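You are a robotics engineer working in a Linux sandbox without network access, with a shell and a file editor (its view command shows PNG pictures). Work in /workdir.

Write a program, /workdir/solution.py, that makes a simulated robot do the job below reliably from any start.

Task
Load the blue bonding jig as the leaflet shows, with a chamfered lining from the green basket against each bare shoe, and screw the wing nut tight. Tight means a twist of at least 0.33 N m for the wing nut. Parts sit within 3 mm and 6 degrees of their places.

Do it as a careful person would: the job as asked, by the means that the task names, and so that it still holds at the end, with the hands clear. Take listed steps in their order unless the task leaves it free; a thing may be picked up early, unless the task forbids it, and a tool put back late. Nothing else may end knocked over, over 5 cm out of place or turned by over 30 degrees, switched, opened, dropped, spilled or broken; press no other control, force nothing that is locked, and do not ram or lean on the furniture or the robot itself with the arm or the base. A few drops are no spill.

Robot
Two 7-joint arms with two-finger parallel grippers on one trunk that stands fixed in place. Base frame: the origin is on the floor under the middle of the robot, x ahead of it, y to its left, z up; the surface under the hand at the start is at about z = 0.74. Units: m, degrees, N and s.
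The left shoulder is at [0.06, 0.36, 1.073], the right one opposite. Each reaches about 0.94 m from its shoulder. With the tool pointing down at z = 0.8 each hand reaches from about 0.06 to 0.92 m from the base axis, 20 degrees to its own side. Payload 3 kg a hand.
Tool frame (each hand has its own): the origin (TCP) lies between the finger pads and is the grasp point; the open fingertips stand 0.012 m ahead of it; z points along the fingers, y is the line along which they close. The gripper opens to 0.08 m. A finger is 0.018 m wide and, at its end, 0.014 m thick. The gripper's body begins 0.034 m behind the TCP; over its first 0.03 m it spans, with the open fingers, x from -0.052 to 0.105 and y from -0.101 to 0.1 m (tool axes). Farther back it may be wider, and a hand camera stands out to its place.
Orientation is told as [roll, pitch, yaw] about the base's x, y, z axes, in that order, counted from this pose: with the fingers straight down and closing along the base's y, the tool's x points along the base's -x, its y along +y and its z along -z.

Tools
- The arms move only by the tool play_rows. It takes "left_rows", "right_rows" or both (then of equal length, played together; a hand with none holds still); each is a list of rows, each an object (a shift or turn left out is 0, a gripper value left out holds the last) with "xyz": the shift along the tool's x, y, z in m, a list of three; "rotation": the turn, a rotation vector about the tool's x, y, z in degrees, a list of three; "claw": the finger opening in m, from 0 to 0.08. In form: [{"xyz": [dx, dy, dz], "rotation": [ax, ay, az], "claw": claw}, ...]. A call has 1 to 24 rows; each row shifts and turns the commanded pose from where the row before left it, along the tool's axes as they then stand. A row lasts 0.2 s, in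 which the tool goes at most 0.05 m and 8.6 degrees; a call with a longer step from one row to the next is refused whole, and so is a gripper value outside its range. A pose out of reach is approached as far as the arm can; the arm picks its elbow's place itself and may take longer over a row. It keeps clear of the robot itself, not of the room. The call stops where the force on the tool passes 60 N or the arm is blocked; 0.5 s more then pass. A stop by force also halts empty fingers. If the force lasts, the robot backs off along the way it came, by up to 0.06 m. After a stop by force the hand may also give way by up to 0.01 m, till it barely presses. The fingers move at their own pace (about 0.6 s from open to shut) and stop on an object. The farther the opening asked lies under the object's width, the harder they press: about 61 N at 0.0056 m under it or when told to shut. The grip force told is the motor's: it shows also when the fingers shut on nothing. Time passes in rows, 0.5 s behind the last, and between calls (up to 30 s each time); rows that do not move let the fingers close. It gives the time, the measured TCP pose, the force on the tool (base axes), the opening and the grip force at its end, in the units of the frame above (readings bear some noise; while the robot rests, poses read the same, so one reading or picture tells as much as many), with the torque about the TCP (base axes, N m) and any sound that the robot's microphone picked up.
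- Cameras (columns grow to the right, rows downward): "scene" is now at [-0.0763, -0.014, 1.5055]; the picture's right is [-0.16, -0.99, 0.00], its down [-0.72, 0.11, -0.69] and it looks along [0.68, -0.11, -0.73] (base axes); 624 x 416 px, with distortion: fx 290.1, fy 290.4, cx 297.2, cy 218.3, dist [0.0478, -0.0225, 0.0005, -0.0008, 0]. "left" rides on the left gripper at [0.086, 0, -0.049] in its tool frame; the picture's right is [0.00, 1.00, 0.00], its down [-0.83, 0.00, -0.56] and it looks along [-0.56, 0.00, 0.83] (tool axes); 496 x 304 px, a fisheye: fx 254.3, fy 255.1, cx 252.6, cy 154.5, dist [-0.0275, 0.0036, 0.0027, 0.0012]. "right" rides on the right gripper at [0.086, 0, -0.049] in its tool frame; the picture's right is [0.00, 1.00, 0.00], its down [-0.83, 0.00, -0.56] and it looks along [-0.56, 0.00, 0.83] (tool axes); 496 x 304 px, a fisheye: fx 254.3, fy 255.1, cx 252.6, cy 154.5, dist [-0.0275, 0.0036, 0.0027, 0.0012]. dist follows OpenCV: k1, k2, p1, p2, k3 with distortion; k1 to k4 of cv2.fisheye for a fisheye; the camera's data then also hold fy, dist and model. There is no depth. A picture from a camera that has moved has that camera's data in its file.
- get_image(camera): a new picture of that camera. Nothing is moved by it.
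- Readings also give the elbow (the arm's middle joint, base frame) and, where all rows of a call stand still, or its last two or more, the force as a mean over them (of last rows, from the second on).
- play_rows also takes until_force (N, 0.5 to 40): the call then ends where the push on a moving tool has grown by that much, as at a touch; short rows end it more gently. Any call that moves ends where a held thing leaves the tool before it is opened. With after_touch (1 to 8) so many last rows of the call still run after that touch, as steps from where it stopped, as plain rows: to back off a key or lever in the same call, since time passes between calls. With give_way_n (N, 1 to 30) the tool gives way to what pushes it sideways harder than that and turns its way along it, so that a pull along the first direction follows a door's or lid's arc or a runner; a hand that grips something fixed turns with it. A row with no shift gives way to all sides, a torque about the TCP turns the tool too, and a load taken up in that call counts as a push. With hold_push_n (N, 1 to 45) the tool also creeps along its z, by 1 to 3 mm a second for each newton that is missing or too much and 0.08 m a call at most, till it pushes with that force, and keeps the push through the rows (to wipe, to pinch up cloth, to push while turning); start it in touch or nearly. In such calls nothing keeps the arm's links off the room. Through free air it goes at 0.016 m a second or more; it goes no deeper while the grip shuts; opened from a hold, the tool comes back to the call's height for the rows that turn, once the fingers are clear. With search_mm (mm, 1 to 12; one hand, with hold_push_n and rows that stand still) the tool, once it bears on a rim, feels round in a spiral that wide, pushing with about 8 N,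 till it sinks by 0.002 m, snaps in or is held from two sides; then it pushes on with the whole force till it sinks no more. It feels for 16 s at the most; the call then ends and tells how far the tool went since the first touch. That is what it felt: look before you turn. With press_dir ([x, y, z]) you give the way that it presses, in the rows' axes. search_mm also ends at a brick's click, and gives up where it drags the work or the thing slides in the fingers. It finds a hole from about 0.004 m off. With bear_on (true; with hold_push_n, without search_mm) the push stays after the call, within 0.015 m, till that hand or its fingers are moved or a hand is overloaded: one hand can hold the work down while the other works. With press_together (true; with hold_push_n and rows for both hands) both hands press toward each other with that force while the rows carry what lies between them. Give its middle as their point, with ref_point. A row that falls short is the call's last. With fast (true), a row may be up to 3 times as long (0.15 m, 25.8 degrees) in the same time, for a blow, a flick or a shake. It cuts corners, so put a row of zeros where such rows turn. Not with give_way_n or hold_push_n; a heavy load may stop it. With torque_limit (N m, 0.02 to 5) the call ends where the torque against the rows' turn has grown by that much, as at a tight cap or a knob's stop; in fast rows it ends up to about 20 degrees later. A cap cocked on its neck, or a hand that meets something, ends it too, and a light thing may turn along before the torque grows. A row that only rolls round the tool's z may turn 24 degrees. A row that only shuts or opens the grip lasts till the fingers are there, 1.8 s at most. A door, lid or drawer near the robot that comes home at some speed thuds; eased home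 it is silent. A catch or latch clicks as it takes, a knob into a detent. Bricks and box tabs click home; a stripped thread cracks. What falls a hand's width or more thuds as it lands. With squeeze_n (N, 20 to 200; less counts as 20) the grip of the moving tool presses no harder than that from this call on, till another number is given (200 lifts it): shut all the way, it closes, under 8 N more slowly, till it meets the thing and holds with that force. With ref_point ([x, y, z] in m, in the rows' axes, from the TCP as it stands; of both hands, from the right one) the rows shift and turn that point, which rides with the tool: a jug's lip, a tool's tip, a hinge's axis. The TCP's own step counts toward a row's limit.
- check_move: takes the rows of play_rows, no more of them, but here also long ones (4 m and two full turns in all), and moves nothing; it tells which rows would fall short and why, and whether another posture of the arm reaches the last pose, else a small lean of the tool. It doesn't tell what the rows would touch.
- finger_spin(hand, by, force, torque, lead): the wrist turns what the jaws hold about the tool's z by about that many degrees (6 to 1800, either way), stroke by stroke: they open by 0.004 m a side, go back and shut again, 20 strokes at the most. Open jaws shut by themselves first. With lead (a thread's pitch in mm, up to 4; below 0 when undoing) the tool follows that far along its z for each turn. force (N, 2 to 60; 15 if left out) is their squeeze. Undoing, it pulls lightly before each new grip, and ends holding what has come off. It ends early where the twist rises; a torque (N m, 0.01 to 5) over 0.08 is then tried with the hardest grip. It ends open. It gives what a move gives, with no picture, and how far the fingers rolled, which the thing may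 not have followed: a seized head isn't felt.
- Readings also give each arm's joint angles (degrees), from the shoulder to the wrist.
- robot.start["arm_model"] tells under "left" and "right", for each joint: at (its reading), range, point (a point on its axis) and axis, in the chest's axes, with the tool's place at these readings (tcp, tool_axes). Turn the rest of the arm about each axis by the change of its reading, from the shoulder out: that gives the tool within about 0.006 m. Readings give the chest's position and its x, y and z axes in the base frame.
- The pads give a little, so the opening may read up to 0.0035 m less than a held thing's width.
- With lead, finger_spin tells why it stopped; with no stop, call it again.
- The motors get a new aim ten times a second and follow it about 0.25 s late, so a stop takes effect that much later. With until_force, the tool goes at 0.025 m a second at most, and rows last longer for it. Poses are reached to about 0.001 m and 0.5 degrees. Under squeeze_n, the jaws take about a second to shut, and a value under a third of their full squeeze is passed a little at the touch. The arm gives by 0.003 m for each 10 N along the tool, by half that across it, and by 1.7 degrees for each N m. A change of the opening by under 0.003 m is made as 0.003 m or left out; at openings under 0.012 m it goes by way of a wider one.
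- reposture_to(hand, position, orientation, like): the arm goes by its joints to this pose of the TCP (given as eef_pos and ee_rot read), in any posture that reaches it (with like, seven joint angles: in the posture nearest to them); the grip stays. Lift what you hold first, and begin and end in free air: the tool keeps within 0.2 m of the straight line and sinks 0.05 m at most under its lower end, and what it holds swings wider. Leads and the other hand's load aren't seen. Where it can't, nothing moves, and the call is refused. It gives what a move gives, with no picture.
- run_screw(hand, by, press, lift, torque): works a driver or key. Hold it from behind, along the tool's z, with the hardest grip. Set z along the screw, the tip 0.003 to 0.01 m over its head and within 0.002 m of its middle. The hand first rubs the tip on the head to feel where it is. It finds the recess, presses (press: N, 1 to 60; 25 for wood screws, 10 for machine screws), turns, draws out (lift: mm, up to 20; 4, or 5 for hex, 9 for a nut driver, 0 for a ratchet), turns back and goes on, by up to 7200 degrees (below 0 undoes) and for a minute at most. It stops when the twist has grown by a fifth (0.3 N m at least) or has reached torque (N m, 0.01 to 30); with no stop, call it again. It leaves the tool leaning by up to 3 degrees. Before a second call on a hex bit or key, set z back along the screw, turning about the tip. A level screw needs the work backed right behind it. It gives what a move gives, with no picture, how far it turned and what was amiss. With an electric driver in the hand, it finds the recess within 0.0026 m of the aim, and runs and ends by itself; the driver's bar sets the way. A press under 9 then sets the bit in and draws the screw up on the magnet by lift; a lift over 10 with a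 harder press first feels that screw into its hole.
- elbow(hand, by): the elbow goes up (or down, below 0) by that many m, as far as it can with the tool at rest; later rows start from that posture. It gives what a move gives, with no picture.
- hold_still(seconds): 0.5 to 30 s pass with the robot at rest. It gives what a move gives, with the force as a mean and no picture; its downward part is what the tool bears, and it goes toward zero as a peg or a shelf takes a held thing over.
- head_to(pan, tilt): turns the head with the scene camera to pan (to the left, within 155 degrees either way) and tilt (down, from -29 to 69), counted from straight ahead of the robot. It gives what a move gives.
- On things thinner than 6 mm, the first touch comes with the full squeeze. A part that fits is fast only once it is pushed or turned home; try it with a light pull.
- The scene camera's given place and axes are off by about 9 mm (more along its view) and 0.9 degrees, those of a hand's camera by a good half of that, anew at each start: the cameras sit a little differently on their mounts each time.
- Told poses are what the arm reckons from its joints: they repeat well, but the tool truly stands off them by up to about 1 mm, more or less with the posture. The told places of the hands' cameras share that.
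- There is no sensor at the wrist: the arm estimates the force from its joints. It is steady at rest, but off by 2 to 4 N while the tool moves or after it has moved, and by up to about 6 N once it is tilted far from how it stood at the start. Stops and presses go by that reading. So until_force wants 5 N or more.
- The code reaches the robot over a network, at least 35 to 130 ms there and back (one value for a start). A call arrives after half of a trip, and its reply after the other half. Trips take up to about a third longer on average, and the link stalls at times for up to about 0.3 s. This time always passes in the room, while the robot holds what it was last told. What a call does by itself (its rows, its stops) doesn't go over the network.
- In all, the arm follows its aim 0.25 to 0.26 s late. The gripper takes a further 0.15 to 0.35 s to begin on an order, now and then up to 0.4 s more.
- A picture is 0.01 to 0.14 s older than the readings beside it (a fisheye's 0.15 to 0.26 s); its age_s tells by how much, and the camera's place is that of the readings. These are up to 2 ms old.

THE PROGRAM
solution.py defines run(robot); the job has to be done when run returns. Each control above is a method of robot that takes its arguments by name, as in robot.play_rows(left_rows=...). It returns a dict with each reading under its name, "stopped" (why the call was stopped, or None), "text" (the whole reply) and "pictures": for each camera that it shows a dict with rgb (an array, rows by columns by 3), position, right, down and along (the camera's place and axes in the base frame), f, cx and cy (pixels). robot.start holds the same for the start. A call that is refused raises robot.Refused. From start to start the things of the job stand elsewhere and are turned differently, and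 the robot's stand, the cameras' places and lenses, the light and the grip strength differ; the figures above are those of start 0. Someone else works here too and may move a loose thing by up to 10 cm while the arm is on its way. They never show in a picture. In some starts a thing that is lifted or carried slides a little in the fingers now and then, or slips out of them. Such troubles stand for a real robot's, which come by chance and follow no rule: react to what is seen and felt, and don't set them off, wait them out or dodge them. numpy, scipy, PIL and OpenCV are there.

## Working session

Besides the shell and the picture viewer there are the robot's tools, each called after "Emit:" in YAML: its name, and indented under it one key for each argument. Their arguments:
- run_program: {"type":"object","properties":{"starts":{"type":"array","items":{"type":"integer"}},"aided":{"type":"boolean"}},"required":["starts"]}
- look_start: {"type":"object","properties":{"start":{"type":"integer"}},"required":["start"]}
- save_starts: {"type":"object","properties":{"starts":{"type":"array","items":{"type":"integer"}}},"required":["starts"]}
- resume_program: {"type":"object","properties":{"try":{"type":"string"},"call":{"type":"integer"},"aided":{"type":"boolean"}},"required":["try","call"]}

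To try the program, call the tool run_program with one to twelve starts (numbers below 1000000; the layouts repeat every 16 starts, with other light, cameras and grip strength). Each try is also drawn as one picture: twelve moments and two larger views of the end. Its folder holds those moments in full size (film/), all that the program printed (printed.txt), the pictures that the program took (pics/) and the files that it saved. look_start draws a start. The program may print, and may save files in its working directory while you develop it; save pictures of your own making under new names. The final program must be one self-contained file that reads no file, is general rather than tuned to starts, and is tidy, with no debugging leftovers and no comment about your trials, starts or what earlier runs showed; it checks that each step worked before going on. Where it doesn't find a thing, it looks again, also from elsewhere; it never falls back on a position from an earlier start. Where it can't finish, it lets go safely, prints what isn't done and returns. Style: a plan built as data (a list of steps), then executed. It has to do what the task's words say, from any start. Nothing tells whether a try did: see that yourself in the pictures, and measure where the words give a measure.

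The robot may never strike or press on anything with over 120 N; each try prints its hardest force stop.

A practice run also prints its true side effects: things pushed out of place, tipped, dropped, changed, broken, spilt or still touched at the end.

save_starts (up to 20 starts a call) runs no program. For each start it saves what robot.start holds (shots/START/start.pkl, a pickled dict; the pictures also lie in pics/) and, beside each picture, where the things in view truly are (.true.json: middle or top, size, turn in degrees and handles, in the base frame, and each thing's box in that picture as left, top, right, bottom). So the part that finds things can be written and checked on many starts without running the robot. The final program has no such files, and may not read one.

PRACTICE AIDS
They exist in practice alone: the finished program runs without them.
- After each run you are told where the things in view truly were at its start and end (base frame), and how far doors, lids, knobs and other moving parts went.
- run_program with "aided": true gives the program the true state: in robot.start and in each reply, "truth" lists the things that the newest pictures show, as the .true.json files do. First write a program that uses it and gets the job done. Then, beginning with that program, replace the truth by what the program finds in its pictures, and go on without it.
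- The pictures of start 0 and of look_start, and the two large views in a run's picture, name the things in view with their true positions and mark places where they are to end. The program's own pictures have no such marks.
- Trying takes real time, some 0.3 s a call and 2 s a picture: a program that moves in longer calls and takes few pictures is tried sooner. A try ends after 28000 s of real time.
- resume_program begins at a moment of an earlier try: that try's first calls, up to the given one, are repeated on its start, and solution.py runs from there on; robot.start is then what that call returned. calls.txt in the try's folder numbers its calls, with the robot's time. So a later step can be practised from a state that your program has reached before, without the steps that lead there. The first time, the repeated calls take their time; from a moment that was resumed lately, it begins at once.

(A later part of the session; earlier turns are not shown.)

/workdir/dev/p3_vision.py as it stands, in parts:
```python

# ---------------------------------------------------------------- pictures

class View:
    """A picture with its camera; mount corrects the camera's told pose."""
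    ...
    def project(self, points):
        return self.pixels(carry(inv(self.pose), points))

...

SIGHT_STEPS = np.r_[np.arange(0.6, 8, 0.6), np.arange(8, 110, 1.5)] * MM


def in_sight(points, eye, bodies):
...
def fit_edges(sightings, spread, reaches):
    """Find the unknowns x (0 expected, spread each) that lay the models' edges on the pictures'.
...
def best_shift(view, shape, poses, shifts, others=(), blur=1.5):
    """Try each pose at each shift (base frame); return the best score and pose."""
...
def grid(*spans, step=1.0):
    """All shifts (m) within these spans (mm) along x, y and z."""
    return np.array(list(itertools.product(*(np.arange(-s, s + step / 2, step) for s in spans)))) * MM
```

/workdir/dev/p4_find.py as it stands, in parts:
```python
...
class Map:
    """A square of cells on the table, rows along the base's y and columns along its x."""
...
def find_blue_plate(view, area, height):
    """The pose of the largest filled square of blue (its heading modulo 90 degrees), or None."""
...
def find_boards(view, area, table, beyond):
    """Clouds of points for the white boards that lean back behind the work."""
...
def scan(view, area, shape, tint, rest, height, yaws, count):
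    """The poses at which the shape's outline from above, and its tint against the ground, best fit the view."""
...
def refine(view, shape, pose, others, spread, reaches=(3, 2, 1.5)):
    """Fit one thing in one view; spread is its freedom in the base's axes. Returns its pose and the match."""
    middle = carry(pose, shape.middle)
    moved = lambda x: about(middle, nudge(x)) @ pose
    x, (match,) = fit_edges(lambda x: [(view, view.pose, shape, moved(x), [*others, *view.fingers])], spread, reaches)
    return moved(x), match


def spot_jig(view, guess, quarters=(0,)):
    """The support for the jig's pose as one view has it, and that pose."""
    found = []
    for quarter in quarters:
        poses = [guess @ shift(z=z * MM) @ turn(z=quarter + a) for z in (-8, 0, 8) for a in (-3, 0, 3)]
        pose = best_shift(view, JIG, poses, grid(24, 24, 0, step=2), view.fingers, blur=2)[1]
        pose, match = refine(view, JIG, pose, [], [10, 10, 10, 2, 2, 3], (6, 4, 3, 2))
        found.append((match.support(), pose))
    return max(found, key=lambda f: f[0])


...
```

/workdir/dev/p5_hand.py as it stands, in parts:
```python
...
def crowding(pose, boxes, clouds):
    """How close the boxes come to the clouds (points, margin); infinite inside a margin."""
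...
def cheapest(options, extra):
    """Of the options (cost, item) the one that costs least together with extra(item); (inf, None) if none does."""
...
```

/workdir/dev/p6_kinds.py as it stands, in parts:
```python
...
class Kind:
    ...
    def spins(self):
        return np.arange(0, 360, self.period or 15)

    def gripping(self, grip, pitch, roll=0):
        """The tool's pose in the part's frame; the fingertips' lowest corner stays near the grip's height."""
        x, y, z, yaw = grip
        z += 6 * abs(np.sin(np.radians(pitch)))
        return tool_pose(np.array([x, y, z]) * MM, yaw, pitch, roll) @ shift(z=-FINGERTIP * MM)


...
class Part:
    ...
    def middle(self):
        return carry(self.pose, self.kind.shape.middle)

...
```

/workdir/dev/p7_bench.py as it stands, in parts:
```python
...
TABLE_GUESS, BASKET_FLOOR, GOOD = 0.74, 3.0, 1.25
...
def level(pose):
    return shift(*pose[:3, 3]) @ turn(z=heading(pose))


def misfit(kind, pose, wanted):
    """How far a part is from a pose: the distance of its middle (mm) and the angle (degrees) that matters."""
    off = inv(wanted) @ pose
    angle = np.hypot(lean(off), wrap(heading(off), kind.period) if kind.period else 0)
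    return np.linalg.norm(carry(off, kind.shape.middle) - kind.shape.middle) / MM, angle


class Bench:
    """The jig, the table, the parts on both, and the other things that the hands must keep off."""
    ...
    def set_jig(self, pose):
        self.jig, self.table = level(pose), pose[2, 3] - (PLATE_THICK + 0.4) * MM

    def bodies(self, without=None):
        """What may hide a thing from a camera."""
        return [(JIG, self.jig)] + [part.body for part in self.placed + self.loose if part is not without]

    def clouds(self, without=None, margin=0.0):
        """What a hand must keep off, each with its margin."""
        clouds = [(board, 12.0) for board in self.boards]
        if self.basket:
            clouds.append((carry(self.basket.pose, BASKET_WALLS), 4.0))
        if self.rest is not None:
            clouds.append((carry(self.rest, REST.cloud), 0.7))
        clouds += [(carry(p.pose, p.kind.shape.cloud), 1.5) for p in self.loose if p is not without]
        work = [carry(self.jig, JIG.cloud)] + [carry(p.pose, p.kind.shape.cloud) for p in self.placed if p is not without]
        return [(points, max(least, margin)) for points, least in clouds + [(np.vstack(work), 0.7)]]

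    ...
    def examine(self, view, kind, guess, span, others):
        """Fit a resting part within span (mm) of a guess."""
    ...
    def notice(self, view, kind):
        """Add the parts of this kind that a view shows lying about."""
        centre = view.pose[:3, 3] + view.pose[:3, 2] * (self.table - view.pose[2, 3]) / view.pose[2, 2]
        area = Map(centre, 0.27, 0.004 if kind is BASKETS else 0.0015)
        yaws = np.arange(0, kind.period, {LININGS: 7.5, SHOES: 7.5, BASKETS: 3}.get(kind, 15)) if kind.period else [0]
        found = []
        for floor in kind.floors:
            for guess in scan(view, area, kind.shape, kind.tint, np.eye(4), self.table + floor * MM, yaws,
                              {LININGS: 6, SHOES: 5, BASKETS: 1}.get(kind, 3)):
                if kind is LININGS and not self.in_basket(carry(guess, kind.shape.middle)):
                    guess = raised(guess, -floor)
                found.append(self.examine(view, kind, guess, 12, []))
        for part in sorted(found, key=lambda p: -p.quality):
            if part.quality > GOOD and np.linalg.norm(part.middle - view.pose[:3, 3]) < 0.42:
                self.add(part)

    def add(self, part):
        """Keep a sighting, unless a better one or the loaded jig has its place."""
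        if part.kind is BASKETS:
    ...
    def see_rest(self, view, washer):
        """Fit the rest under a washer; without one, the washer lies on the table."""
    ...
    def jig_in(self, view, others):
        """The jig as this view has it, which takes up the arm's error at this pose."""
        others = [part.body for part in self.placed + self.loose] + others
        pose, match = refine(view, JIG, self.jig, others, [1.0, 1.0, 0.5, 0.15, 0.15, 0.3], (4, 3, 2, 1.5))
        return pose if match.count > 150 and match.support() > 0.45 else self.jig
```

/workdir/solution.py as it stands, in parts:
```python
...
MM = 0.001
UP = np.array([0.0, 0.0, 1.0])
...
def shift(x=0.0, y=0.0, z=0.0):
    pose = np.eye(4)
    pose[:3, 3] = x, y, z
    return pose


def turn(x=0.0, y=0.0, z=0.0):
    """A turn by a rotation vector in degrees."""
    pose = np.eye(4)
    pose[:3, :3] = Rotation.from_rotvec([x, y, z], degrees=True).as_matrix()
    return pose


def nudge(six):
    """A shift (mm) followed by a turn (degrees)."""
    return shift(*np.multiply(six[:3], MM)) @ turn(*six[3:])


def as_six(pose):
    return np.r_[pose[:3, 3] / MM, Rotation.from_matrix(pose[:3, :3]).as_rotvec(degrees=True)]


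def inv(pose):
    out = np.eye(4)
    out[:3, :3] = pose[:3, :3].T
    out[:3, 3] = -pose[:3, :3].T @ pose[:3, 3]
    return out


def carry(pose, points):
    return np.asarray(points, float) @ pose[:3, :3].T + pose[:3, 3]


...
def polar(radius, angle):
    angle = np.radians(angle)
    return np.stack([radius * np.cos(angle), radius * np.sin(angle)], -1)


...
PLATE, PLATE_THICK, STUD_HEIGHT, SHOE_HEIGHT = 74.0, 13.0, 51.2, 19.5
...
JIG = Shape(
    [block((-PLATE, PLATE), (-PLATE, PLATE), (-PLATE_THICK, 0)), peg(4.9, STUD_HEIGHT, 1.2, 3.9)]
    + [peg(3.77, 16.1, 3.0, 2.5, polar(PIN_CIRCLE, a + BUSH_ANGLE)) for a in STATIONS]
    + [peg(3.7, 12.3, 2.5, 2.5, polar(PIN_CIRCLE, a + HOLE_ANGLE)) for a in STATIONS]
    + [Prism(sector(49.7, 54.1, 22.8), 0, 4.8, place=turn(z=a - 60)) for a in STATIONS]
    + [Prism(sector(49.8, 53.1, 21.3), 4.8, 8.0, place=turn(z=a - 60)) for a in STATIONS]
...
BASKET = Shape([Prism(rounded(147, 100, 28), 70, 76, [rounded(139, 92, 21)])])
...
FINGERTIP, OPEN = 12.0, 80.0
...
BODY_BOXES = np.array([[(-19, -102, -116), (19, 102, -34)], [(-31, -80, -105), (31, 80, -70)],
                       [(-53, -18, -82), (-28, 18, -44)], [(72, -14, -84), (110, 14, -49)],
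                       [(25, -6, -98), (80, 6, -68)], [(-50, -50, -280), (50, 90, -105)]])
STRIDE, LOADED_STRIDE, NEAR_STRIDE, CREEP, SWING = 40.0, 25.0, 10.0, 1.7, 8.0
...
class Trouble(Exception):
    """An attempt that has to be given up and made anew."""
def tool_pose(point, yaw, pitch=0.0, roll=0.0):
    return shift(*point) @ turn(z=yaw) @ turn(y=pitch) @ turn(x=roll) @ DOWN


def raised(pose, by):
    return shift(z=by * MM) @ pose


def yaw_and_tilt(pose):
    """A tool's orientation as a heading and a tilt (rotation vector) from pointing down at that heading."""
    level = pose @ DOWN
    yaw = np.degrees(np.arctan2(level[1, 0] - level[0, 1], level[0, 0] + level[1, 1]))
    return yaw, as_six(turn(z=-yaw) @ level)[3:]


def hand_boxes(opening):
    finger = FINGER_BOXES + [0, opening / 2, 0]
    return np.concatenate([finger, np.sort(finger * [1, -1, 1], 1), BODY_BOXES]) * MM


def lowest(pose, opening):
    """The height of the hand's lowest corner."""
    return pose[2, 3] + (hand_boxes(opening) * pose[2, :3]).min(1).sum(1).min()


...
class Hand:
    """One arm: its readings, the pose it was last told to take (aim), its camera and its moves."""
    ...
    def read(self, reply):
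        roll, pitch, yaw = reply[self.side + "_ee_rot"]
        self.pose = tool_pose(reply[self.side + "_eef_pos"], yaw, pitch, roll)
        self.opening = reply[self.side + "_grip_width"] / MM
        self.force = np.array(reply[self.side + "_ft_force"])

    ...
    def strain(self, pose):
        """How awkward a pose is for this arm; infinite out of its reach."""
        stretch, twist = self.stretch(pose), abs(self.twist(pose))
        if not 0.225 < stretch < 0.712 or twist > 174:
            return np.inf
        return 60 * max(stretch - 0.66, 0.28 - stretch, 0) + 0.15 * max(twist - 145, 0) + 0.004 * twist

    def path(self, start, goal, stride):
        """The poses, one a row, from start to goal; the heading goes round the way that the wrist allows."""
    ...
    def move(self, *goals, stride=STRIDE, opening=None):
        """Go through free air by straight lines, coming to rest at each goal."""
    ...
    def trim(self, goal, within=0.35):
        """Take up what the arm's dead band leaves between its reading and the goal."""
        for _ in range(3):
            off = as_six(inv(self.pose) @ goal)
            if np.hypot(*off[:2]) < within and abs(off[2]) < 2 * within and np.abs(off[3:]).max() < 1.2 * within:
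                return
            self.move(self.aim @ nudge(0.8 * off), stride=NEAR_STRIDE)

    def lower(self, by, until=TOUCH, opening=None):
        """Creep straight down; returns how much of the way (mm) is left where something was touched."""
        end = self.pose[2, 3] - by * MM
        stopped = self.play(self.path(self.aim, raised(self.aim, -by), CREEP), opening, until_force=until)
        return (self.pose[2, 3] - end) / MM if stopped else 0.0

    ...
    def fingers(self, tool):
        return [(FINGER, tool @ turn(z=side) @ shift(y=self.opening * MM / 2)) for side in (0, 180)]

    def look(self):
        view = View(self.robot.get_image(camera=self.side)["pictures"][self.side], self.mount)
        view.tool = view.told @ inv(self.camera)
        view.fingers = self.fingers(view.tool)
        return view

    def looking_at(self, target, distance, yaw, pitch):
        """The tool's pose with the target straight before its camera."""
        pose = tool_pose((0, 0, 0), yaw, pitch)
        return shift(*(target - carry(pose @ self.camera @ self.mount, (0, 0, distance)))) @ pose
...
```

```bash
cd /workdir/dev; python - <<'E'
s=open('p7_bench.py').read()
s=s.replace('''                self.add(part)
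''','''                self.add(part)
                if kind is WASHERS and part in self.loose:
                    self.see_rest(view, part)
''')
s=s.replace('''        """What a hand must keep off, each with its margin."""''','''        """What a hand must keep off, each with its margin; the jig with its load comes last."""''')
open('p7_bench.py','w').write(s)
E
cat > p8_job.py <<'E'


# ---------------------------------------------------------------- doing the job

HOVER, ATTEMPTS = 55.0, 8


@dataclass
class Way:
    """How a part gets to a seat: the hand, the tool's pose at the grip, and the part's pose in the tool."""
    hand: Hand
    part: Part
    grasp: np.ndarray
    held: np.ndarray
    seat: np.ndarray


class Job:
    def __init__(self, robot):
        self.robot, self.bench = robot, Bench()
        self.hands = [Hand(robot, "right"), Hand(robot, "left")]
        self.active, self.scene = None, None

    # ------------------------------------------------------------ getting about

    def travel(self, hand, goal, load=None, opening=None):
        """Rise, cross at the least height that clears everything, and come down on the goal."""
        boxes = hand_boxes(max(hand.opening, opening or 0), 0)
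        if load is not None:
            boxes = np.concatenate([boxes, [[load.min(0), load.max(0)]]])
        clouds, start = self.bench.clouds(margin=7.0), hand.aim
        clear = lambda pose: (np.isfinite(hand.strain(pose, 12)) and lowest(pose, boxes) > self.bench.table + 0.048
                              and np.isfinite(crowding(pose, boxes, clouds)))
        bearing = hand.bearing((start[:3, 3] + goal[:3, 3]) / 2)
        detours = [[]] + [[tool_pose((*(hand.shoulder[:2] + polar(away, bearing)), 0), yaw_and_tilt(like)[0])]
                          for away in (0.55, 0.42) for like in (start, goal)]
        for detour, height in itertools.product(detours, self.bench.table + np.arange(0.06, 0.33, 0.012)):
            stops = [raised(pose, max(height - pose[2, 3], 0) / MM) for pose in (start, *detour, goal)]
            if all(map(clear, stops)) and all(clear(p) for a, b in zip(stops, stops[1:]) for p in hand.path(a, b, 15)):
                hand.move(*stops, goal, stride=STRIDE if load is None else LOADED_STRIDE, opening=opening)
                return
        raise Trouble(f"the {hand.side} hand has no clear way")

    def use(self, hand):
        """Make this the hand at work: the other one goes aside, and this one's camera is calibrated."""
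        if self.active not in (None, hand):
            self.travel(self.active, self.active.park)
        self.active = hand
        if not hand.calibrated:
            self.calibrate(hand)

    def viewpoint(self, hand, target, distance, yaw, pitch):
        """The cost and the pose of the best look at a target, near this heading (from the arm's) and pitch."""
        poses = [(0.03 * abs(y) + 0.1 * abs(p) + hand.strain(pose), pose)
                 for y in (0, 25, -25, 50, -50) for p in (0, -10, -20, -30, -40) if pitch + p > -26
                 for pose in [hand.looking_at(target, distance, hand.bearing(target) + yaw + y, pitch + p)]]
        boxes, clouds = hand_boxes(OPEN), self.bench.clouds(margin=15.0)
        return cheapest(poses, lambda pose: crowding(pose, boxes, clouds)
                        if lowest(pose, boxes) > self.bench.table + 0.088 else np.inf)

    # ------------------------------------------------------------ finding things

    def get_bearings(self):
        """Put both arms aside and find the jig, the basket and the leaflets with the head's camera."""
        for hand in self.hands:
            hand.move(hand.park, opening=OPEN)
        pan, tilt = self.robot.start["head pan, tilt"]
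        for turned in (0, 30, -30, 60, -60):
            if turned:
                self.robot.head_to(pan=pan + turned, tilt=tilt)
            self.scene = View(self.robot.get_image(camera="scene")["pictures"]["scene"])
            jig = find_blue_plate(self.scene, Map((0.6, 0), 0.7, 0.003), TABLE_GUESS + PLATE_THICK * MM)
            if jig is not None:
                self.bench.set_jig(jig)
                self.map_room()
                return
        raise Trouble("the blue jig was not found")

    def map_room(self):
        """Place the basket and the leaflets by the head's picture, shifted so that its jig falls on the known one."""
        bench, jig = self.bench, self.bench.jig[:3, 3]
        shown = find_blue_plate(self.scene, Map(jig, 0.2, 0.003), jig[2])
        if shown is not None:
            self.scene.pose = shift(*(jig - shown[:3, 3])) @ self.scene.pose
        beyond = np.linalg.norm(jig[:2] - self.scene.pose[:2, 3])
        bench.boards = find_boards(self.scene, Map(jig, 0.8, 0.003), bench.table, beyond)
        guess, = scan(self.scene, Map(jig, 0.5, 0.004), BASKET, BASKETS.tint, np.eye(4), bench.table, np.arange(0, 180, 3), 1)
        bench.basket = Part(BASKETS, guess)

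    def calibrate(self, hand):
        """Look at the jig from several sides to learn where it is and how the hand's camera truly sits."""
        bench, first = self.bench, not any(h.calibrated for h in self.hands)
        views, spotted, guess = [], [], bench.jig
        for distance, yaw, pitch in ((0.21, 0, 25), (0.17, -75, 22), (0.17, 0, -15), (0.17, 75, 22), (0.17, 60, -5),
                                     (0.19, -45, 0), (0.24, 30, 15), (0.24, -30, 15)):
            pose = self.viewpoint(hand, guess[:3, 3] + 0.01 * UP, distance, yaw, pitch)[1]
            if pose is None or len(views) == 5:
                continue
            self.travel(hand, pose, opening=OPEN)
            view = hand.look()
            unsure = first and not views
            if unsure:
                plate = find_blue_plate(view, Map(guess[:3, 3], 0.16, 0.002), guess[2, 3])
                guess = guess if plate is None else plate
            others = [(p.kind.shape, p.pose) for p in bench.placed]
            support, jig = spot_jig(view, guess, others, (0, 90, 180, 270) if unsure else (0,))
            if support > 0.6:
                views, spotted, guess = views + [view], spotted + [jig], level(jig)
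        if len(views) < 3:
            raise Trouble(f"the {hand.side} camera does not make out the jig")
        hand.mount, jig = calibrate(views, spotted)
        hand.calibrated = True
        print("DBG calibrated", hand.side, len(views), as_six(hand.mount), as_six(jig))
        if first:
            bench.set_jig(jig)
            self.map_room()

    def survey(self, wanted, near=None):
        """Look over the table, outward from a place, till as many of each kind are known as wanted."""
        bench = self.bench
        missing = lambda: [kind for kind, count in wanted.items() if len(bench.known(kind)) < count]
        away = bench.jig[:3, 3] - bench.basket.middle
        focus = bench.jig[:3, 3] + 0.13 * away / np.linalg.norm(away) if near is None else near
        spots = np.r_[focus[:2], bench.table] + grid(450, 450, 0, step=150)
        spots = [spot for spot in sorted(spots, key=lambda spot: np.linalg.norm(spot - focus))
                 if np.linalg.norm(spot - bench.jig[:3, 3]) < 0.55 and not bench.behind_boards(spot)]
        for yaw, distance in ((0, 0.27), (60, 0.22), (-60, 0.22)):
            views = []
            for spot in spots[:40 if yaw == 0 else 9]:
                if not missing():
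                    return
                if any(view.shows_well(spot) for view in views):
                    continue
                looks = [(cost + 4 * (hand is not self.active), hand, pose) for hand in self.hands
                         for cost, pose in [self.viewpoint(hand, spot, distance, yaw, 22)] if pose is not None]
                if looks:
                    _, hand, pose = min(looks, key=lambda look: look[0])
                    self.use(hand)
                    self.travel(hand, pose, opening=OPEN)
                    views.append(hand.look())
                    for kind in missing():
                        bench.notice(views[-1], kind)
                    print("DBG survey", spot, [(p.kind.name, round(p.quality, 2)) for p in bench.loose])

    # ------------------------------------------------------------ choosing a way

    def grasp_cost(self, hand, part, grasp):
        kind, table = part.kind, self.bench.table
        boxes, body = hand_boxes(kind.opening, kind.width), BODY_BOXES * MM
        over_table = (lowest(grasp, body) - table) / MM
        if lowest(grasp, boxes) < table + 2 * MM or over_table < 20 or gap(grasp, body, carry(part.pose, kind.shape.cloud)) < 4:
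            return np.inf
        return (0.1 * max(45 - over_table, 0) + 0.1 * hand.strain(raised(grasp, HOVER), 8)
                + crowding(grasp, boxes, self.bench.clouds(without=part)))

    def release(self, part, tool):
        """The cost of letting a part go with the tool at this pose, and how far (mm) above it that has to be."""
        kind = part.kind
        boxes, clouds = hand_boxes(min(max(kind.width + 7, 14), OPEN), kind.width), self.bench.clouds(without=part)
        free = lambda by: (lowest(raised(tool, by), boxes) > self.bench.table + 2 * MM
                           and np.isfinite(crowding(raised(tool, by), boxes, clouds)))
        low, high = 0.0, 0.0 if free(0) else kind.fall
        if not free(high):
            return np.inf, kind.fall
        while high - low > 0.6:
            low, high = (low, (low + high) / 2) if free((low + high) / 2) else ((low + high) / 2, high)
        return 0.12 * high + crowding(raised(tool, high), boxes, clouds[:-1]), high

    def choose(self, kind, parts, seats, pitches, end_twist=None):
        """The easiest way to bring one of the parts to one of the seats, or None."""
        ways = {}

        def effort(option):
            hand, grip, pitch = option
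            held = inv(kind.gripping(grip, pitch))
            grasps = [(hand.strain(grasp) + 0.12 * abs(roll), (part, grasp))
                      for part in parts for spin in kind.spins() for roll in kind.rolls
                      for grasp in [part.pose @ turn(z=spin) @ kind.gripping(grip, pitch, roll)]]
            taking, taken = cheapest(grasps, lambda item: self.grasp_cost(hand, *item))
            if taken is None:
                return np.inf
            twist, weight = (hand.twist(taken[1]), 0.003) if end_twist is None else (end_twist, 0.05)
            ends = [(hand.strain(seat @ inv(held)) + weight * abs(hand.twist(seat @ inv(held)) - twist), seat)
                    for place in seats for spin in kind.spins() for seat in [place @ turn(z=spin)]]
            putting, seat = cheapest(ends, lambda seat: self.release(taken[0], seat @ inv(held))[0])
            ways[option] = Way(hand, *taken, held, seat)
            return taking + putting

        options = [(0.1 * abs(pitch) + 1.5 * (hand is not self.active) + 1.5 * (not hand.calibrated)
                    + 4 * (grip[2] > kind.grips[0][2]), (hand, grip, pitch))
                   for hand in self.hands for grip in kind.grips for pitch in pitches]
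        cost, option = cheapest(options, effort)
        print("DBG choose", kind.name, round(cost, 1), option and (option[0].side, *option[1:]))
        return ways.get(option)

    def plan(self, kind, seats):
        """A way to a seat on the jig or, where there is none, to a free place that allows one; and which it is."""
        bench, upright = self.bench, {"pitches": (0,), "end_twist": 140} if kind is NUTS else {"pitches": kind.pitches}
        if not bench.known(kind):
            self.survey({kind: 1}, bench.basket.middle if kind is LININGS else None)
        if not bench.known(kind):
            raise Trouble(f"no {kind.name} was found")
        way = self.choose(kind, bench.known(kind), seats, **upright)
        if way:
            return way, True
        for spot in bench.free_spots(kind):
            places = [shift(*spot) @ turn(z=yaw) @ shift(*-kind.shape.middle * [1, 1, 0]) for yaw in range(0, kind.period or 1, 45)]
            places = [place for place in places if self.choose(kind, [Part(kind, place)], seats, **upright)]
            way = places and self.choose(kind, bench.known(kind), places, kind.pitches)
            if way:
                return way, False
        bench.forget(kind)
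        raise Trouble(f"no hand can bring the {kind.name} to its seat")

    # ------------------------------------------------------------ taking and putting

    def pick(self, kind, seats):
        """Take a part; returns its way and whether that leads to the jig."""
        bench = self.bench
        for _ in range(5):
            way, direct = self.plan(kind, seats)
            hand, part = way.hand, way.part
            self.use(hand)
            grip, before = inv(part.pose) @ way.grasp, part.pose
            self.travel(hand, raised(way.grasp, HOVER), opening=kind.opening)
            if not bench.look_again(hand.look(), part):
                self.survey({kind: 1}, part.middle)
            elif misfit(kind, part.pose, before)[0] < 15 and np.isfinite(self.grasp_cost(hand, part, part.pose @ grip)):
                break
        else:
            raise Trouble(f"the {kind.name} is not where it was seen")
        top = (carry(part.pose, kind.shape.points)[:, 2].max() - lowest(part.pose @ grip, hand_boxes(kind.opening))) / MM
        hand.move(raised(part.pose @ grip, top + 5), stride=15)
        if not bench.look_closely(hand.look(), part):
            raise Trouble(f"the {kind.name} has moved")
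        hand.trim(raised(part.pose @ grip, top + 3))
        left = hand.lower((hand.pose[2, 3] - (part.pose @ grip)[2, 3]) / MM)
        print("DBG grasp off", as_six(inv(part.pose @ grip) @ hand.pose), left)
        if left > 1.5:
            raise Trouble(f"the fingers met something at the {kind.name}")
        hand.grip(0)
        print("DBG width", hand.opening)
        if not max(kind.width - 5, 0.8) < hand.opening < kind.width + 3:
            raise Trouble(f"the grip missed the {kind.name}")
        bench.take(part)
        hand.move(raised(hand.aim, 22), stride=5)
        return way, direct

    def carry_to(self, way, height):
        kind, seat = way.part.kind, way.seat
        self.travel(way.hand, raised(seat @ inv(way.held), height), load=carry(way.held, kind.shape.points))

    def line_up(self, way):
        """Measure the held part against the jig and bring it just over its seat; returns the tool's seated pose."""
        hand, kind = way.hand, way.part.kind
        for _ in range(3):
            view = hand.look()
            way.held = self.bench.held_in(view, kind, way.held)
            jig = self.bench.jig_in(view, [(kind.shape, view.tool @ way.held)])
            goal = level(jig) @ inv(self.bench.jig) @ way.seat @ inv(way.held)
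            off = as_six(inv(goal) @ raised(hand.pose, (goal[2, 3] - hand.pose[2, 3]) / MM))
            print("DBG line up", as_six(inv(self.bench.jig) @ jig), off)
            if np.linalg.norm(off[:3]) < 3 and np.linalg.norm(off[3:]) < 4:
                break
            hand.move(raised(goal, kind.entry + 8), stride=NEAR_STRIDE)
        hand.trim(raised(goal, kind.entry + 3))
        return goal

    def put_on_jig(self, way):
        hand, kind = way.hand, way.part.kind
        self.carry_to(way, kind.entry + 10)
        for _ in range(4):
            goal = self.line_up(way)
            above = lambda: (hand.pose[2, 3] - goal[2, 3]) / MM
            fall = self.release(way.part, goal)[1]
            left = hand.lower(above() - fall - 0.3, until=12)
            print("DBG lowered", fall, left, above(), hand.force)
            if above() < kind.fall + 0.8:
                break
            hand.move(raised(goal, kind.entry + 8), stride=5)
        else:
            raise Trouble(f"the {kind.name} does not go onto its seat")
        self.let_go(hand, kind)

    def let_go(self, hand, kind):
        hand.grip(max(kind.width + 7, 14))
        hand.move(raised(hand.aim, 15), stride=5)
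        hand.move(raised(hand.aim, HOVER - 15), opening=OPEN)

    def set_aside(self, way):
        """Set the part down on a free place, to take it anew."""
        hand, kind = way.hand, way.part.kind
        self.carry_to(way, 45)
        way.held = self.bench.held_in(hand.look(), kind, way.held)
        hand.move(raised(way.seat @ inv(way.held), 6), stride=NEAR_STRIDE)
        hand.lower(6)
        self.let_go(hand, kind)
        self.bench.loose.append(Part(kind, way.seat, GOOD))

    def load(self, kind, seats):
        bench = self.bench
        way, direct = self.pick(kind, bench.free_seats(kind, seats))
        if not direct:
            self.set_aside(way)
            return False
        self.put_on_jig(way)
        part, (distance, angle) = bench.seated_in(way.hand.look(), kind, way.seat)
        print("DBG seated", kind.name, round(part.quality, 2), as_six(inv(way.seat) @ part.pose), distance, angle)
        bench.placed.append(part)
        return True
E
cat >> p7_bench.py <<'E'

    def known(self, kind):
        if kind is BASKETS:
            return [self.basket] if self.basket.quality else []
        return [part for part in self.loose if part.kind is kind]

    def forget(self, kind):
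        self.loose = [part for part in self.loose if part.kind is not kind]

    def take(self, part):
        self.loose.remove(part)
        if abs(part.pose[2, 3] - self.table) < 2 * MM:
            self.vacated.append(np.r_[part.middle[:2], self.table])

    def behind_boards(self, point):
        return any(cKDTree(board[:, :2]).query(point[:2])[0] < 0.02 or
                   np.cross(board[-1] - board[0], point - board[0])[2] > 0 for board in
                   (b[b[:, 2] < self.table + MM] for b in self.boards))

    def free_seats(self, kind, seats):
        seats = [self.jig @ seat for seat in seats]
        return [seat for seat in seats if all(misfit(kind, p.pose, seat)[0] > 15 for p in self.placed if p.kind is kind)]

    def free_spots(self, kind):
        """Places that parts were taken from, with room for a part of this kind; those near the jig first."""
        taken = cKDTree(np.vstack([points for points, _ in self.clouds()])[:, :2])
        radius = np.linalg.norm((kind.shape.points - kind.shape.middle)[:, :2], axis=1).max()
        spots = [spot for spot in self.vacated if taken.query(spot[:2])[0] > radius + 0.008]
        return sorted(spots, key=lambda spot: np.linalg.norm(spot - self.jig[:3, 3]))

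    def look_again(self, view, part):
        """Bring a part's pose up to date; if it is gone, forget it and note what the view shows in its stead."""
        kind = part.kind
        seen = self.examine(view, kind, part.pose, 10, self.bodies(without=part))
        print("DBG again", kind.name, round(seen.quality, 2), as_six(inv(part.pose) @ seen.pose))
        if seen.quality > GOOD:
            part.pose, part.quality = seen.pose, seen.quality
            if kind is WASHERS:
                self.see_rest(view, part)
            return True
        self.loose.remove(part)
        self.notice(view, kind)
        return False

    def look_closely(self, view, part):
        pose, match = refine(view, part.kind.shape, part.pose, self.bodies(without=part),
                             [1, 1, 0.3, 0.01, 0.01, 1 if part.kind.period else 0.01])
        print("DBG close", round(match.support(), 2), match.count, as_six(inv(part.pose) @ pose))
        if match.support() > 0.5:
            part.pose = pose
        return match.support() > 0.5

    def held_in(self, view, kind, held):
        """The pose of a part in the fingers, which it may have slid or turned in."""
        shape, tool = kind.shape, view.tool
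        pad = tool @ shift(z=8 * MM)
        slid = lambda x, pose: pad @ nudge(x) @ inv(pad) @ pose
        poses = [slid([0, 0, 0, 0, angle, 0], tool @ held) for angle in (0, -5, 5, -10, 10, -18, 18)]
        shifts = grid(5, 1, 5) @ tool[:3, :3].T
        fits = []
        for start in (tool @ held, best_shift(view, shape, poses, shifts, view.fingers, 1.0)[1]):
            x, (match,) = fit_edges(lambda x: [(view, view.pose, shape, slid(x, start), view.fingers)],
                                    [1.0, 0.4, 0.7, 1.5, 2.0, 1.5], (4, 3, 2, 1.5))
            fits.append((match.support() + 0.06 * (not fits), slid(x, start)))
            print("DBG held", round(match.support(), 2), match.count, as_six(inv(pad) @ slid(x, start) @ inv(tool @ held) @ pad))
        support, pose = max(fits, key=lambda fit: fit[0])
        if support < 0.45:
            raise Trouble(f"the {kind.name} is not seen in the fingers")
        return inv(tool) @ pose

    def seated_in(self, view, kind, seat):
        """The part near a seat as a view shows it, and how far it is from that seat."""
        others = self.bodies()
        error = level(self.jig_in(view, [(kind.shape, seat)])) @ inv(self.jig)
        view.pose = inv(error) @ view.pose
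        fits = []
        for start in (seat, best_shift(view, kind.shape, [seat], grid(4, 4, 6) + 5 * MM * UP, others + view.fingers, 1.0)[1]):
            pose, match = refine(view, kind.shape, start, others, [1.5, 1.5, 1.5, 2, 2, 2 if kind.period else 0.01], (4, 3, 2, 1.5))
            fits.append(Part(kind, pose, match.support()))
        part = max(fits, key=lambda fit: fit.quality + 0.03 * (fit is fits[0]))
        return part, misfit(kind, part.pose, seat)
E
python - <<'E'
s=open('p3_vision.py').read()
s=s.replace('''

SIGHT_STEPS''','''
    def shows_well(self, point):
        """Whether a point is near and in the middle part of the picture, clear of the fingers."""
        across, down = self.project(point[None])[0] - self.centre
        return abs(across) < 170 and -115 < down < 55 and np.linalg.norm(point - self.pose[:3, 3]) < 0.35


SIGHT_STEPS''',1)
open('p3_vision.py','w').write(s)
s=open('p4_find.py').read()
s=s.replace("def spot_jig(view, guess, quarters=(0,)):","def spot_jig(view, guess, others, quarters):")
s=s.replace("grid(24, 24, 0, step=2), view.fingers, blur=2)[1]","grid(24, 24, 0, step=2), others + view.fingers, blur=2)[1]")
s=s.replace("refine(view, JIG, pose, [], [10, 10, 10, 2, 2, 3]","refine(view, JIG, pose, others, [10, 10, 10, 2, 2, 3]")
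open('p4_find.py','w').write(s)
E
cat > devrun.py <<'E'


class Recorder:
    def __init__(self, robot):
        self.robot, self.start, self.Refused, self.log, self.n = robot, robot.start, robot.Refused, [], 0
        self.log.append(("start", {}, self.strip(robot.start)))

    @staticmethod
    def strip(r):
        r = dict(r)
        r["pictures"] = {k: {a: (cv2.imencode(".png", b)[1] if a == "rgb" else b) for a, b in p.items()} for k, p in r.get("pictures", {}).items()}
        return r

    def __getattr__(self, name):
        def call(**kw):
            r = getattr(self.robot, name)(**kw)
            self.n += 1
            self.log.append((name, kw, self.strip(r)))
            if r.get("stopped"): print("   [%d] stopped:" % self.n, r["stopped"])
            if name == "get_image": print("   [%d] picture" % self.n)
            t = r.get("text", "")
            if "sound" in t or "hear" in t: print("   [%d]" % self.n, [l for l in t.splitlines() if "sound" in l or "hear" in l])
            return r
        return call


def dump_state(job):
    b = job.bench
    P = lambda p: p and (p.kind.name, p.pose, p.quality)
    return dict(jig=b.jig, table=b.table, basket=P(b.basket), rest=b.rest, boards=b.boards, loose=[P(p) for p in b.loose], placed=[P(p) for p in b.placed],
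                vacated=list(b.vacated), active=job.active and job.active.side, hands=[(h.mount, h.calibrated, h.aim, h.pose, h.opening) for h in job.hands])


def load_state(job, s):
    b = job.bench
    K = {k.name: k for k in (SHOES, RINGS, LININGS, CONES, WASHERS, NUTS, BASKETS)}
    P = lambda p: p and Part(K[p[0]], p[1], p[2])
    b.jig, b.table, b.basket, b.rest, b.boards, b.vacated = s["jig"], s["table"], P(s["basket"]), s["rest"], s["boards"], list(s["vacated"])
    b.loose, b.placed = [P(p) for p in s["loose"]], [P(p) for p in s["placed"]]
    for h, x in zip(job.hands, s["hands"]):
        h.mount, h.calibrated, h.aim, h.pose, h.opening = x
        if h.side == s["active"]: job.active = h


def unstrip(r):
    r = dict(r)
    r["pictures"] = {k: {a: (cv2.imdecode(b, -1) if a == "rgb" else b) for a, b in p.items()} for k, p in r.get("pictures", {}).items()}
    return r
E
cat > t3.py <<'E'


RESUME = None
def run(robot):
    import pickle, time, traceback
    np.set_printoptions(precision=2, suppress=True, linewidth=170)
    rec, states, first = Recorder(robot), {}, 0
    try:
        if RESUME:
            old = pickle.load(open(f"/workdir/runs/{RESUME[0]}/log.pkl", "rb")); first = RESUME[1]
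            rec.n = old["states"][first][0]; rec.log = old["log"][:rec.n + 1]; rec.start = unstrip(rec.log[0][2]); states = {k: v for k, v in old["states"].items() if k < first}
            job = Job(rec); load_state(job, old["states"][first][1])
        else:
            job = Job(rec)
            job.get_bearings()
            job.use(job.hands[0])
            job.survey({BASKETS: 1}, job.bench.basket.middle)
            job.survey({SHOES: 3, RINGS: 1, CONES: 1, WASHERS: 1, NUTS: 1})
        for i, (action, kind, seats, words) in list(enumerate(PLAN))[first:]:
            states[i] = rec.n, dump_state(job)
            print("== step", i, words, "call", rec.n, "cpu", round(time.process_time()))
            if action != "load": break
            while not job.load(kind, seats): pass
    except Exception:
        print(traceback.format_exc())
    finally:
        pickle.dump(dict(log=rec.log, states=states), open("log.pkl", "wb"))
E
cd ..; cat > build.sh <<'E'
#!/bin/bash
cd /workdir; cat dev/p[0-9]*_*.py dev/devrun.py dev/$1.py > solution.py
if [ -n "$2" ]; then sed -i "s/^RESUME = None/RESUME = ('$2', $3)/" solution.py; python -c "
import pickle; print('resume call', pickle.load(open('runs/$2/log.pkl','rb'))['states'][$3][0])"; fi
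python -c "import solution"
E
chmod +x build.sh; ./build.sh t3
```

```text
(no output)
```

Emit:
run_program:
  starts: [3]

```text
start 3: the program ran to its end; ended at 267 s after 138 calls; force stops 0; side effects: none; picture: runs/012_start3/film.png
truly, at the start (base frame, m): clamp ring middle [0.567, -0.209, 0.748], turned 20.0 degrees; spreader cone middle [0.651, 0.012, 0.754], turned 90.0 degrees; chamfered lining middle [0.494, 0.206, 0.754], turned -22.0 degrees; bare clutch shoe middle [0.37, -0.128, 0.751], turned -116.0 degrees; chamfered lining middle [0.549, 0.201, 0.754], turned -15.0 degrees; bare clutch shoe middle [0.424, -0.227, 0.751], turned -97.0 degrees; chamfered lining middle [0.599, 0.176, 0.754], turned -8.0 degrees; bare clutch shoe middle [0.33, -0.221, 0.751], turned -162.0 degrees; thick washer middle [0.341, 0.02, 0.755], turned 89.0 degrees; wing nut middle [0.695, -0.064, 0.752], turned 39.0 degrees; green basket middle [0.55, 0.195, 0.779], turned -16.0 degrees; leaflet middle [0.851, 0.004, 0.873], turned -87.0 degrees; red-taped bundle middle [0.496, -0.36, 0.751], turned 79.0 degrees; washer rest middle [0.341, 0.02, 0.747], turned -91.0 degrees; blue-taped bundle middle [0.617, -0.41, 0.751], turned -99.0 degrees
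truly, at the end (base frame, m): clamp ring middle [0.567, -0.209, 0.748], turned 20.0 degrees; spreader cone middle [0.651, 0.012, 0.754], turned 90.0 degrees; chamfered lining middle [0.494, 0.206, 0.754], turned -22.0 degrees; bare clutch shoe middle [0.469, -0.008, 0.765], turned -179.0 degrees; chamfered lining middle [0.549, 0.201, 0.754], turned -15.0 degrees; bare clutch shoe middle [0.519, -0.036, 0.765], turned -59.0 degrees; chamfered lining middle [0.599, 0.176, 0.754], turned -8.0 degrees; bare clutch shoe middle [0.518, 0.021, 0.765], turned 61.0 degrees; thick washer middle [0.341, 0.02, 0.755], turned 89.0 degrees; wing nut middle [0.695, -0.064, 0.752], turned 39.0 degrees; brown mailer front wall middle [0.371, -0.649, 0.742], turned to 0.0 degrees (shut 90.0, open 0.0); red-taped bundle middle [0.496, -0.36, 0.751], turned 79.0 degrees; washer rest middle [0.341, 0.02, 0.747], turned -91.0 degrees; brown mailer left front ear middle [0.371, -0.53, 0.742], turned to -0.0 degrees (shut 90.0, open 0.0); brown mailer right front ear middle [0.374, -0.768, 0.742], turned to -0.0 degrees (shut 90.0, open 0.0); brown mailer left inner wall middle [0.456, -0.461, 0.742], turned to 0.0 degrees (shut 90.0, open 0.0)
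truly, parts that move: brown mailer front wall turns from 90 (shut) to 0 (open) degrees: 0 at the start, 0 to 0 on the way, 0 at the end; brown mailer right front ear turns from 90 (shut) to 0 (open) degrees: -0 at the start, -0 to -0 on the way, -0 at the end; brown mailer left front ear turns from 90 (shut) to 0 (open) degrees: -0 at the start, -0 to -0 on the way, -0 at the end; brown mailer right outer wall turns from 90 (shut) to 0 (open) degrees: 0 at the start, 0 to 0 on the way, 0 at the end; brown mailer left outer wall turns from 90 (shut) to 0 (open) degrees: 0 at the start, 0 to 0 on the way, 0 at the end; brown mailer left inner wall turns from 90 (shut) to 0 (open) degrees: 0 at the start, 0 to 0 on the way, 0 at the end; brown mailer left wall top turns from 90 (shut) to 0 (open) degrees: 0 at the start, 0 to 0 on the way, 0 at the end; brown mailer left back ear turns from 90 (shut) to 0 (open) degrees: 0 at the start, 0 to 0 on the way, 0 at the end
loat64(1.39))]
   [110] picture
DBG survey [ 0.71 -0.21  0.74] [('washer', np.float64(1.35)), ('spreader cone', np.float64(1.35)), ('wing nut', np.float64(1.39))]
   [112] picture
DBG survey [ 0.26 -0.21  0.74] [('washer', np.float64(1.35)), ('spreader cone', np.float64(1.35)), ('wing nut', np.float64(1.39))]
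   [114] picture
DBG survey [0.56 0.09 0.74] [('washer', np.float64(1.35)), ('spreader cone', np.float64(1.35)), ('wing nut', np.float64(1.39))]
   [116] picture
DBG survey [ 0.56 -0.51  0.74] [('washer', np.float64(1.35)), ('spreader cone', np.float64(1.35)), ('wing nut', np.float64(1.39))]
   [118] picture
DBG survey [0.71 0.09 0.74] [('washer', np.float64(1.35)), ('spreader cone', np.float64(1.35)), ('wing nut', np.float64(1.39))]
   [120] picture
DBG survey [ 0.41 -0.51  0.74] [('washer', np.float64(1.35)), ('spreader cone', np.float64(1.35)), ('wing nut', np.float64(1.39))]
   [122] picture
DBG survey [ 0.71 -0.51  0.74] [('washer', np.float64(1.35)), ('spreader cone', np.float64(1.35)), ('wing nut', np.float64(1.39))]
   [124] picture
DBG survey [0.26 0.09 0.74] [('washer', np.float64(1.35)), ('spreader cone', np.float64(1.35)), ('wing nut', np.float64(1.39))]
   [126] picture
DBG survey [0.56 0.24 0.74] [('washer', np.float64(1.35)), ('spreader cone', np.float64(1.35)), ('wing nut', np.float64(1.39))]
   [129] picture
   [131] picture
   [133] picture
   [135] picture
   [137] picture
DBG calibrated left 5 [ 0.89 -0.02  1.97  0.18 -0.54  0.39] [502.74  -8.08 754.25  -0.08   0.07   0.69]
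Traceback (most recent call last):
  File "solution.py", line 1438, in run
    while not job.load(kind, seats): pass
              ~~~~~~~~^^^^^^^^^^^^^
  File "solution.py", line 1359, in load
    way, direct = self.pick(kind, bench.free_seats(kind, seats))
                  ~~~~~~~~~^^^^^^^^^^^^^^^^^^^^^^^^^^^^^^^^^^^^^
  File "solution.py", line 1284, in pick
    self.survey({kind: 1}, part.middle)
    ~~~~~~~~~~~^^^^^^^^^^^^^^^^^^^^^^^^
  File "solution.py", line 1196, in survey
    self.travel(hand, pose, opening=OPEN)
    ~~~~~~~~~~~^^^^^^^^^^^^^^^^^^^^^^^^^^
  File "solution.py", line 1097, in travel
    hand.move(*stops, goal, stride=STRIDE if load is None else LOADED_STRIDE, opening=opening)
    ~~~~~~~~~^^^^^^^^^^^^^^^^^^^^^^^^^^^^^^^^^^^^^^^^^^^^^^^^^^^^^^^^^^^^^^^^^^^^^^^^^^^^^^^^^
  File "solution.py", line 766, in move
    raise Trouble(f"the {self.side} arm was held up: {stopped}")
<run_path>.Trouble: the left arm was held up: the arm fell short
```

```bash
cd /workdir; grep -v picture runs/012_start3/printed.txt | sed 's/np.float64//g' | cut -c1-200 | head -70
```

```text
DBG calibrated right 5 [-1.76 -3.51 -1.55  0.11  0.54  0.22] [502.36  -8.22 754.47  -0.18  -0.01   0.73]
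DBG survey [0.54 0.19 0.74] []
DBG survey [ 0.47 -0.13  0.74] [('shoe', (1.56)), ('clamp ring', (1.41)), ('washer', (1.35))]
DBG survey [ 0.32 -0.13  0.74] [('shoe', (1.56)), ('clamp ring', (1.41)), ('washer', (1.35)), ('shoe', (1.46)), ('shoe', (1.38))]
DBG survey [ 0.62 -0.13  0.74] [('shoe', (1.56)), ('clamp ring', (1.41)), ('washer', (1.35)), ('shoe', (1.46)), ('shoe', (1.38)), ('spreader cone', (1.35)), ('wing nut', (1.39))]
== step 0 put a shoe on its pins call 21 cpu 20
DBG choose shoe 0.5 ('right', (30.3, 0, 10.5, 180), 0)
DBG again shoe 1.47 [-0.59  0.92 -0.07 -0.   -0.    1.07]
DBG close 0.74 504 [ 0.25 -0.08 -0.24 -0.   -0.   -0.15]
DBG grasp off [-0.49 -0.76  0.26 -0.   -0.1  -0.26] 0.0
DBG width 76.2
DBG held 0.83 504 [ 0.15 -0.01 -0.04  0.02 -0.82  0.17]
DBG held 0.82 504 [-0.08  0.08  0.21  0.45 -1.08  0.5 ]
DBG line up [ 0.26 -0.33 -0.42 -0.01 -0.02  0.04] [ 0.13  0.06  0.    0.12 -0.72  0.24]
DBG lowered 0.0 0.0 0.7027327084289103 [ 0.4 -1.8  1.3]
DBG seated shoe 0.87 [ 0.09  0.47  2.11  0.77  1.5  -0.14] 1.3246283808888801 1.6942075695635228
== step 1 put a shoe on its pins call 37 cpu 22
DBG choose shoe 1.0 ('right', (30.3, 0, 10.5, 180), 0)
DBG again shoe 1.53 [-1.1  -0.77  0.   -0.   -0.   -1.05]
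DBG close 0.81 504 [ 1.06  0.73 -0.19  0.   -0.    0.39]
DBG grasp off [-0.16  0.89  0.58  0.2  -0.    0.16] 0.0
DBG width 76.39999999999999
DBG held 0.83 504 [ 0.03 -0.04 -0.16 -0.77 -0.83 -0.44]
DBG held 0.83 504 [ 0.03 -0.04 -0.16 -0.77 -0.83 -0.44]
DBG line up [-0.5   0.29 -0.25  0.   -0.02  0.11] [-0.79 -0.67 -0.   -0.67 -0.63 -0.4 ]
DBG lowered 0.0 0.0 0.6459200004040877 [-0.5 -0.5  0.1]
DBG seated shoe 0.84 [ 1.08 -0.63  1.97 -0.68  1.06  0.59] 1.8628037400610606 1.388642813552664
== step 2 put a shoe on its pins call 57 cpu 25
DBG choose shoe 3.1 ('right', (30.3, 0, 10.5, 0), -8)
DBG again shoe 1.36 [-1.14 -0.51 -0.04  0.   -0.    1.33]
DBG close 0.8 557 [ 0.17 -0.39 -0.24  0.   -0.    0.36]
DBG grasp off [ 0.1  -0.2  -0.07 -0.01  0.4  -0.07] 0.0
DBG width 76.39999999999999
DBG held 0.8 547 [-0.73  0.25  0.24  0.38 -0.27  1.01]
DBG held 0.78 548 [-0.95  0.24  0.4   0.42 -0.2   1.16]
DBG line up [ 0.05  0.16 -0.54 -0.03  0.08 -0.05] [ 0.76  0.33 -0.1   0.27 -0.27  0.9 ]
DBG lowered 0.0 0.0 0.9068849529620948 [ 1.3 -0.9  1.7]
DBG seated shoe 0.8 [-0.23  0.02  0.24 -0.15 -1.2   0.61] 1.0819263562801866 1.3515424316037974
== step 3 lay the clamp ring round the shoes call 78 cpu 27
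DBG choose clamp ring 2.1 ('right', (0, 57.6, 7, 0), 0)
DBG again clamp ring 1.2 [ 0.8   0.24 -0.29  0.   -0.   -0.  ]
DBG survey [ 0.57 -0.21  0.74] [('washer', (1.35)), ('spreader cone', (1.35)), ('wing nut', (1.39))]
DBG survey [ 0.42 -0.21  0.74] [('washer', (1.35)), ('spreader cone', (1.35)), ('wing nut', (1.39)), ('clamp ring', (1.28))]
DBG choose clamp ring 2.1 ('right', (0, 57.6, 7, 0), 0)
DBG again clamp ring 1.21 [ 1.55  0.92 -0.43  0.   -0.   -0.  ]
DBG survey [ 0.56 -0.21  0.74] [('washer', (1.35)), ('spreader cone', (1.35)), ('wing nut', (1.39))]
DBG survey [ 0.41 -0.21  0.74] [('washer', (1.35)), ('spreader cone', (1.35)), ('wing nut', (1.39)), ('clamp ring', (1.27))]
DBG choose clamp ring 2.1 ('right', (0, 57.6, 7, 0), 0)
DBG again clamp ring 1.17 [ 1.37  1.16 -0.35  0.   -0.   -0.  ]
DBG survey [ 0.56 -0.21  0.74] [('washer', (1.35)), ('spreader cone', (1.35)), ('wing nut', (1.39))]
DBG survey [ 0.41 -0.21  0.74] [('washer', (1.35)), ('spreader cone', (1.35)), ('wing nut', (1.39)), ('clamp ring', (1.27))]
DBG choose clamp ring 2.1 ('right', (0, 57.6, 7, 0), 0)
DBG again clamp ring 1.2 [ 0.29 -0.04 -0.73  0.    0.   -0.  ]
DBG survey [ 0.57 -0.21  0.74] [('washer', (1.35)), ('spreader cone', (1.35)), ('wing nut', (1.39))]
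DBG survey [ 0.42 -0.21  0.74] [('washer', (1.35)), ('spreader cone', (1.35)), ('wing nut', (1.39)), ('clamp ring', (1.27))]
DBG choose clamp ring 2.1 ('right', (0, 57.6, 7, 0), 0)
DBG again clamp ring 1.18 [ 0.83  1.73 -0.59  0.    0.   -0.  ]
DBG survey [ 0.56 -0.21  0.74] [('washer', (1.35)), ('spreader cone', (1.35)), ('wing nut', (1.39))]
DBG survey [ 0.41 -0.21  0.74] [('washer', (1.35)), ('spreader cone', (1.35)), ('wing nut', (1.39))]
DBG survey [ 0.71 -0.21  0.74] [('washer', (1.35)), ('spreader cone', (1.35)), ('wing nut', (1.39))]
DBG survey [ 0.26 -0.21  0.74] [('washer', (1.35)), ('spreader cone', (1.35)), ('wing nut', (1.39))]
DBG survey [0.56 0.09 0.74] [('washer', (1.35)), ('spreader cone', (1.35)), ('wing nut', (1.39))]
DBG survey [ 0.56 -0.51  0.74] [('washer', (1.35)), ('spreader cone', (1.35)), ('wing nut', (1.39))]
DBG survey [0.71 0.09 0.74] [('washer', (1.35)), ('spreader cone', (1.35)), ('wing nut', (1.39))]
DBG survey [ 0.41 -0.51  0.74] [('washer', (1.35)), ('spreader cone', (1.35)), ('wing nut', (1.39))]
DBG survey [ 0.71 -0.51  0.74] [('washer', (1.35)), ('spreader cone', (1.35)), ('wing nut', (1.39))]
DBG survey [0.26 0.09 0.74] [('washer', (1.35)), ('spreader cone', (1.35)), ('wing nut', (1.39))]
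DBG survey [0.56 0.24 0.74] [('washer', (1.35)), ('spreader cone', (1.35)), ('wing nut', (1.39))]
DBG calibrated left 5 [ 0.89 -0.02  1.97  0.18 -0.54  0.39] [502.74  -8.08 754.25  -0.08   0.07   0.69]
Traceback (most recent call last):
```

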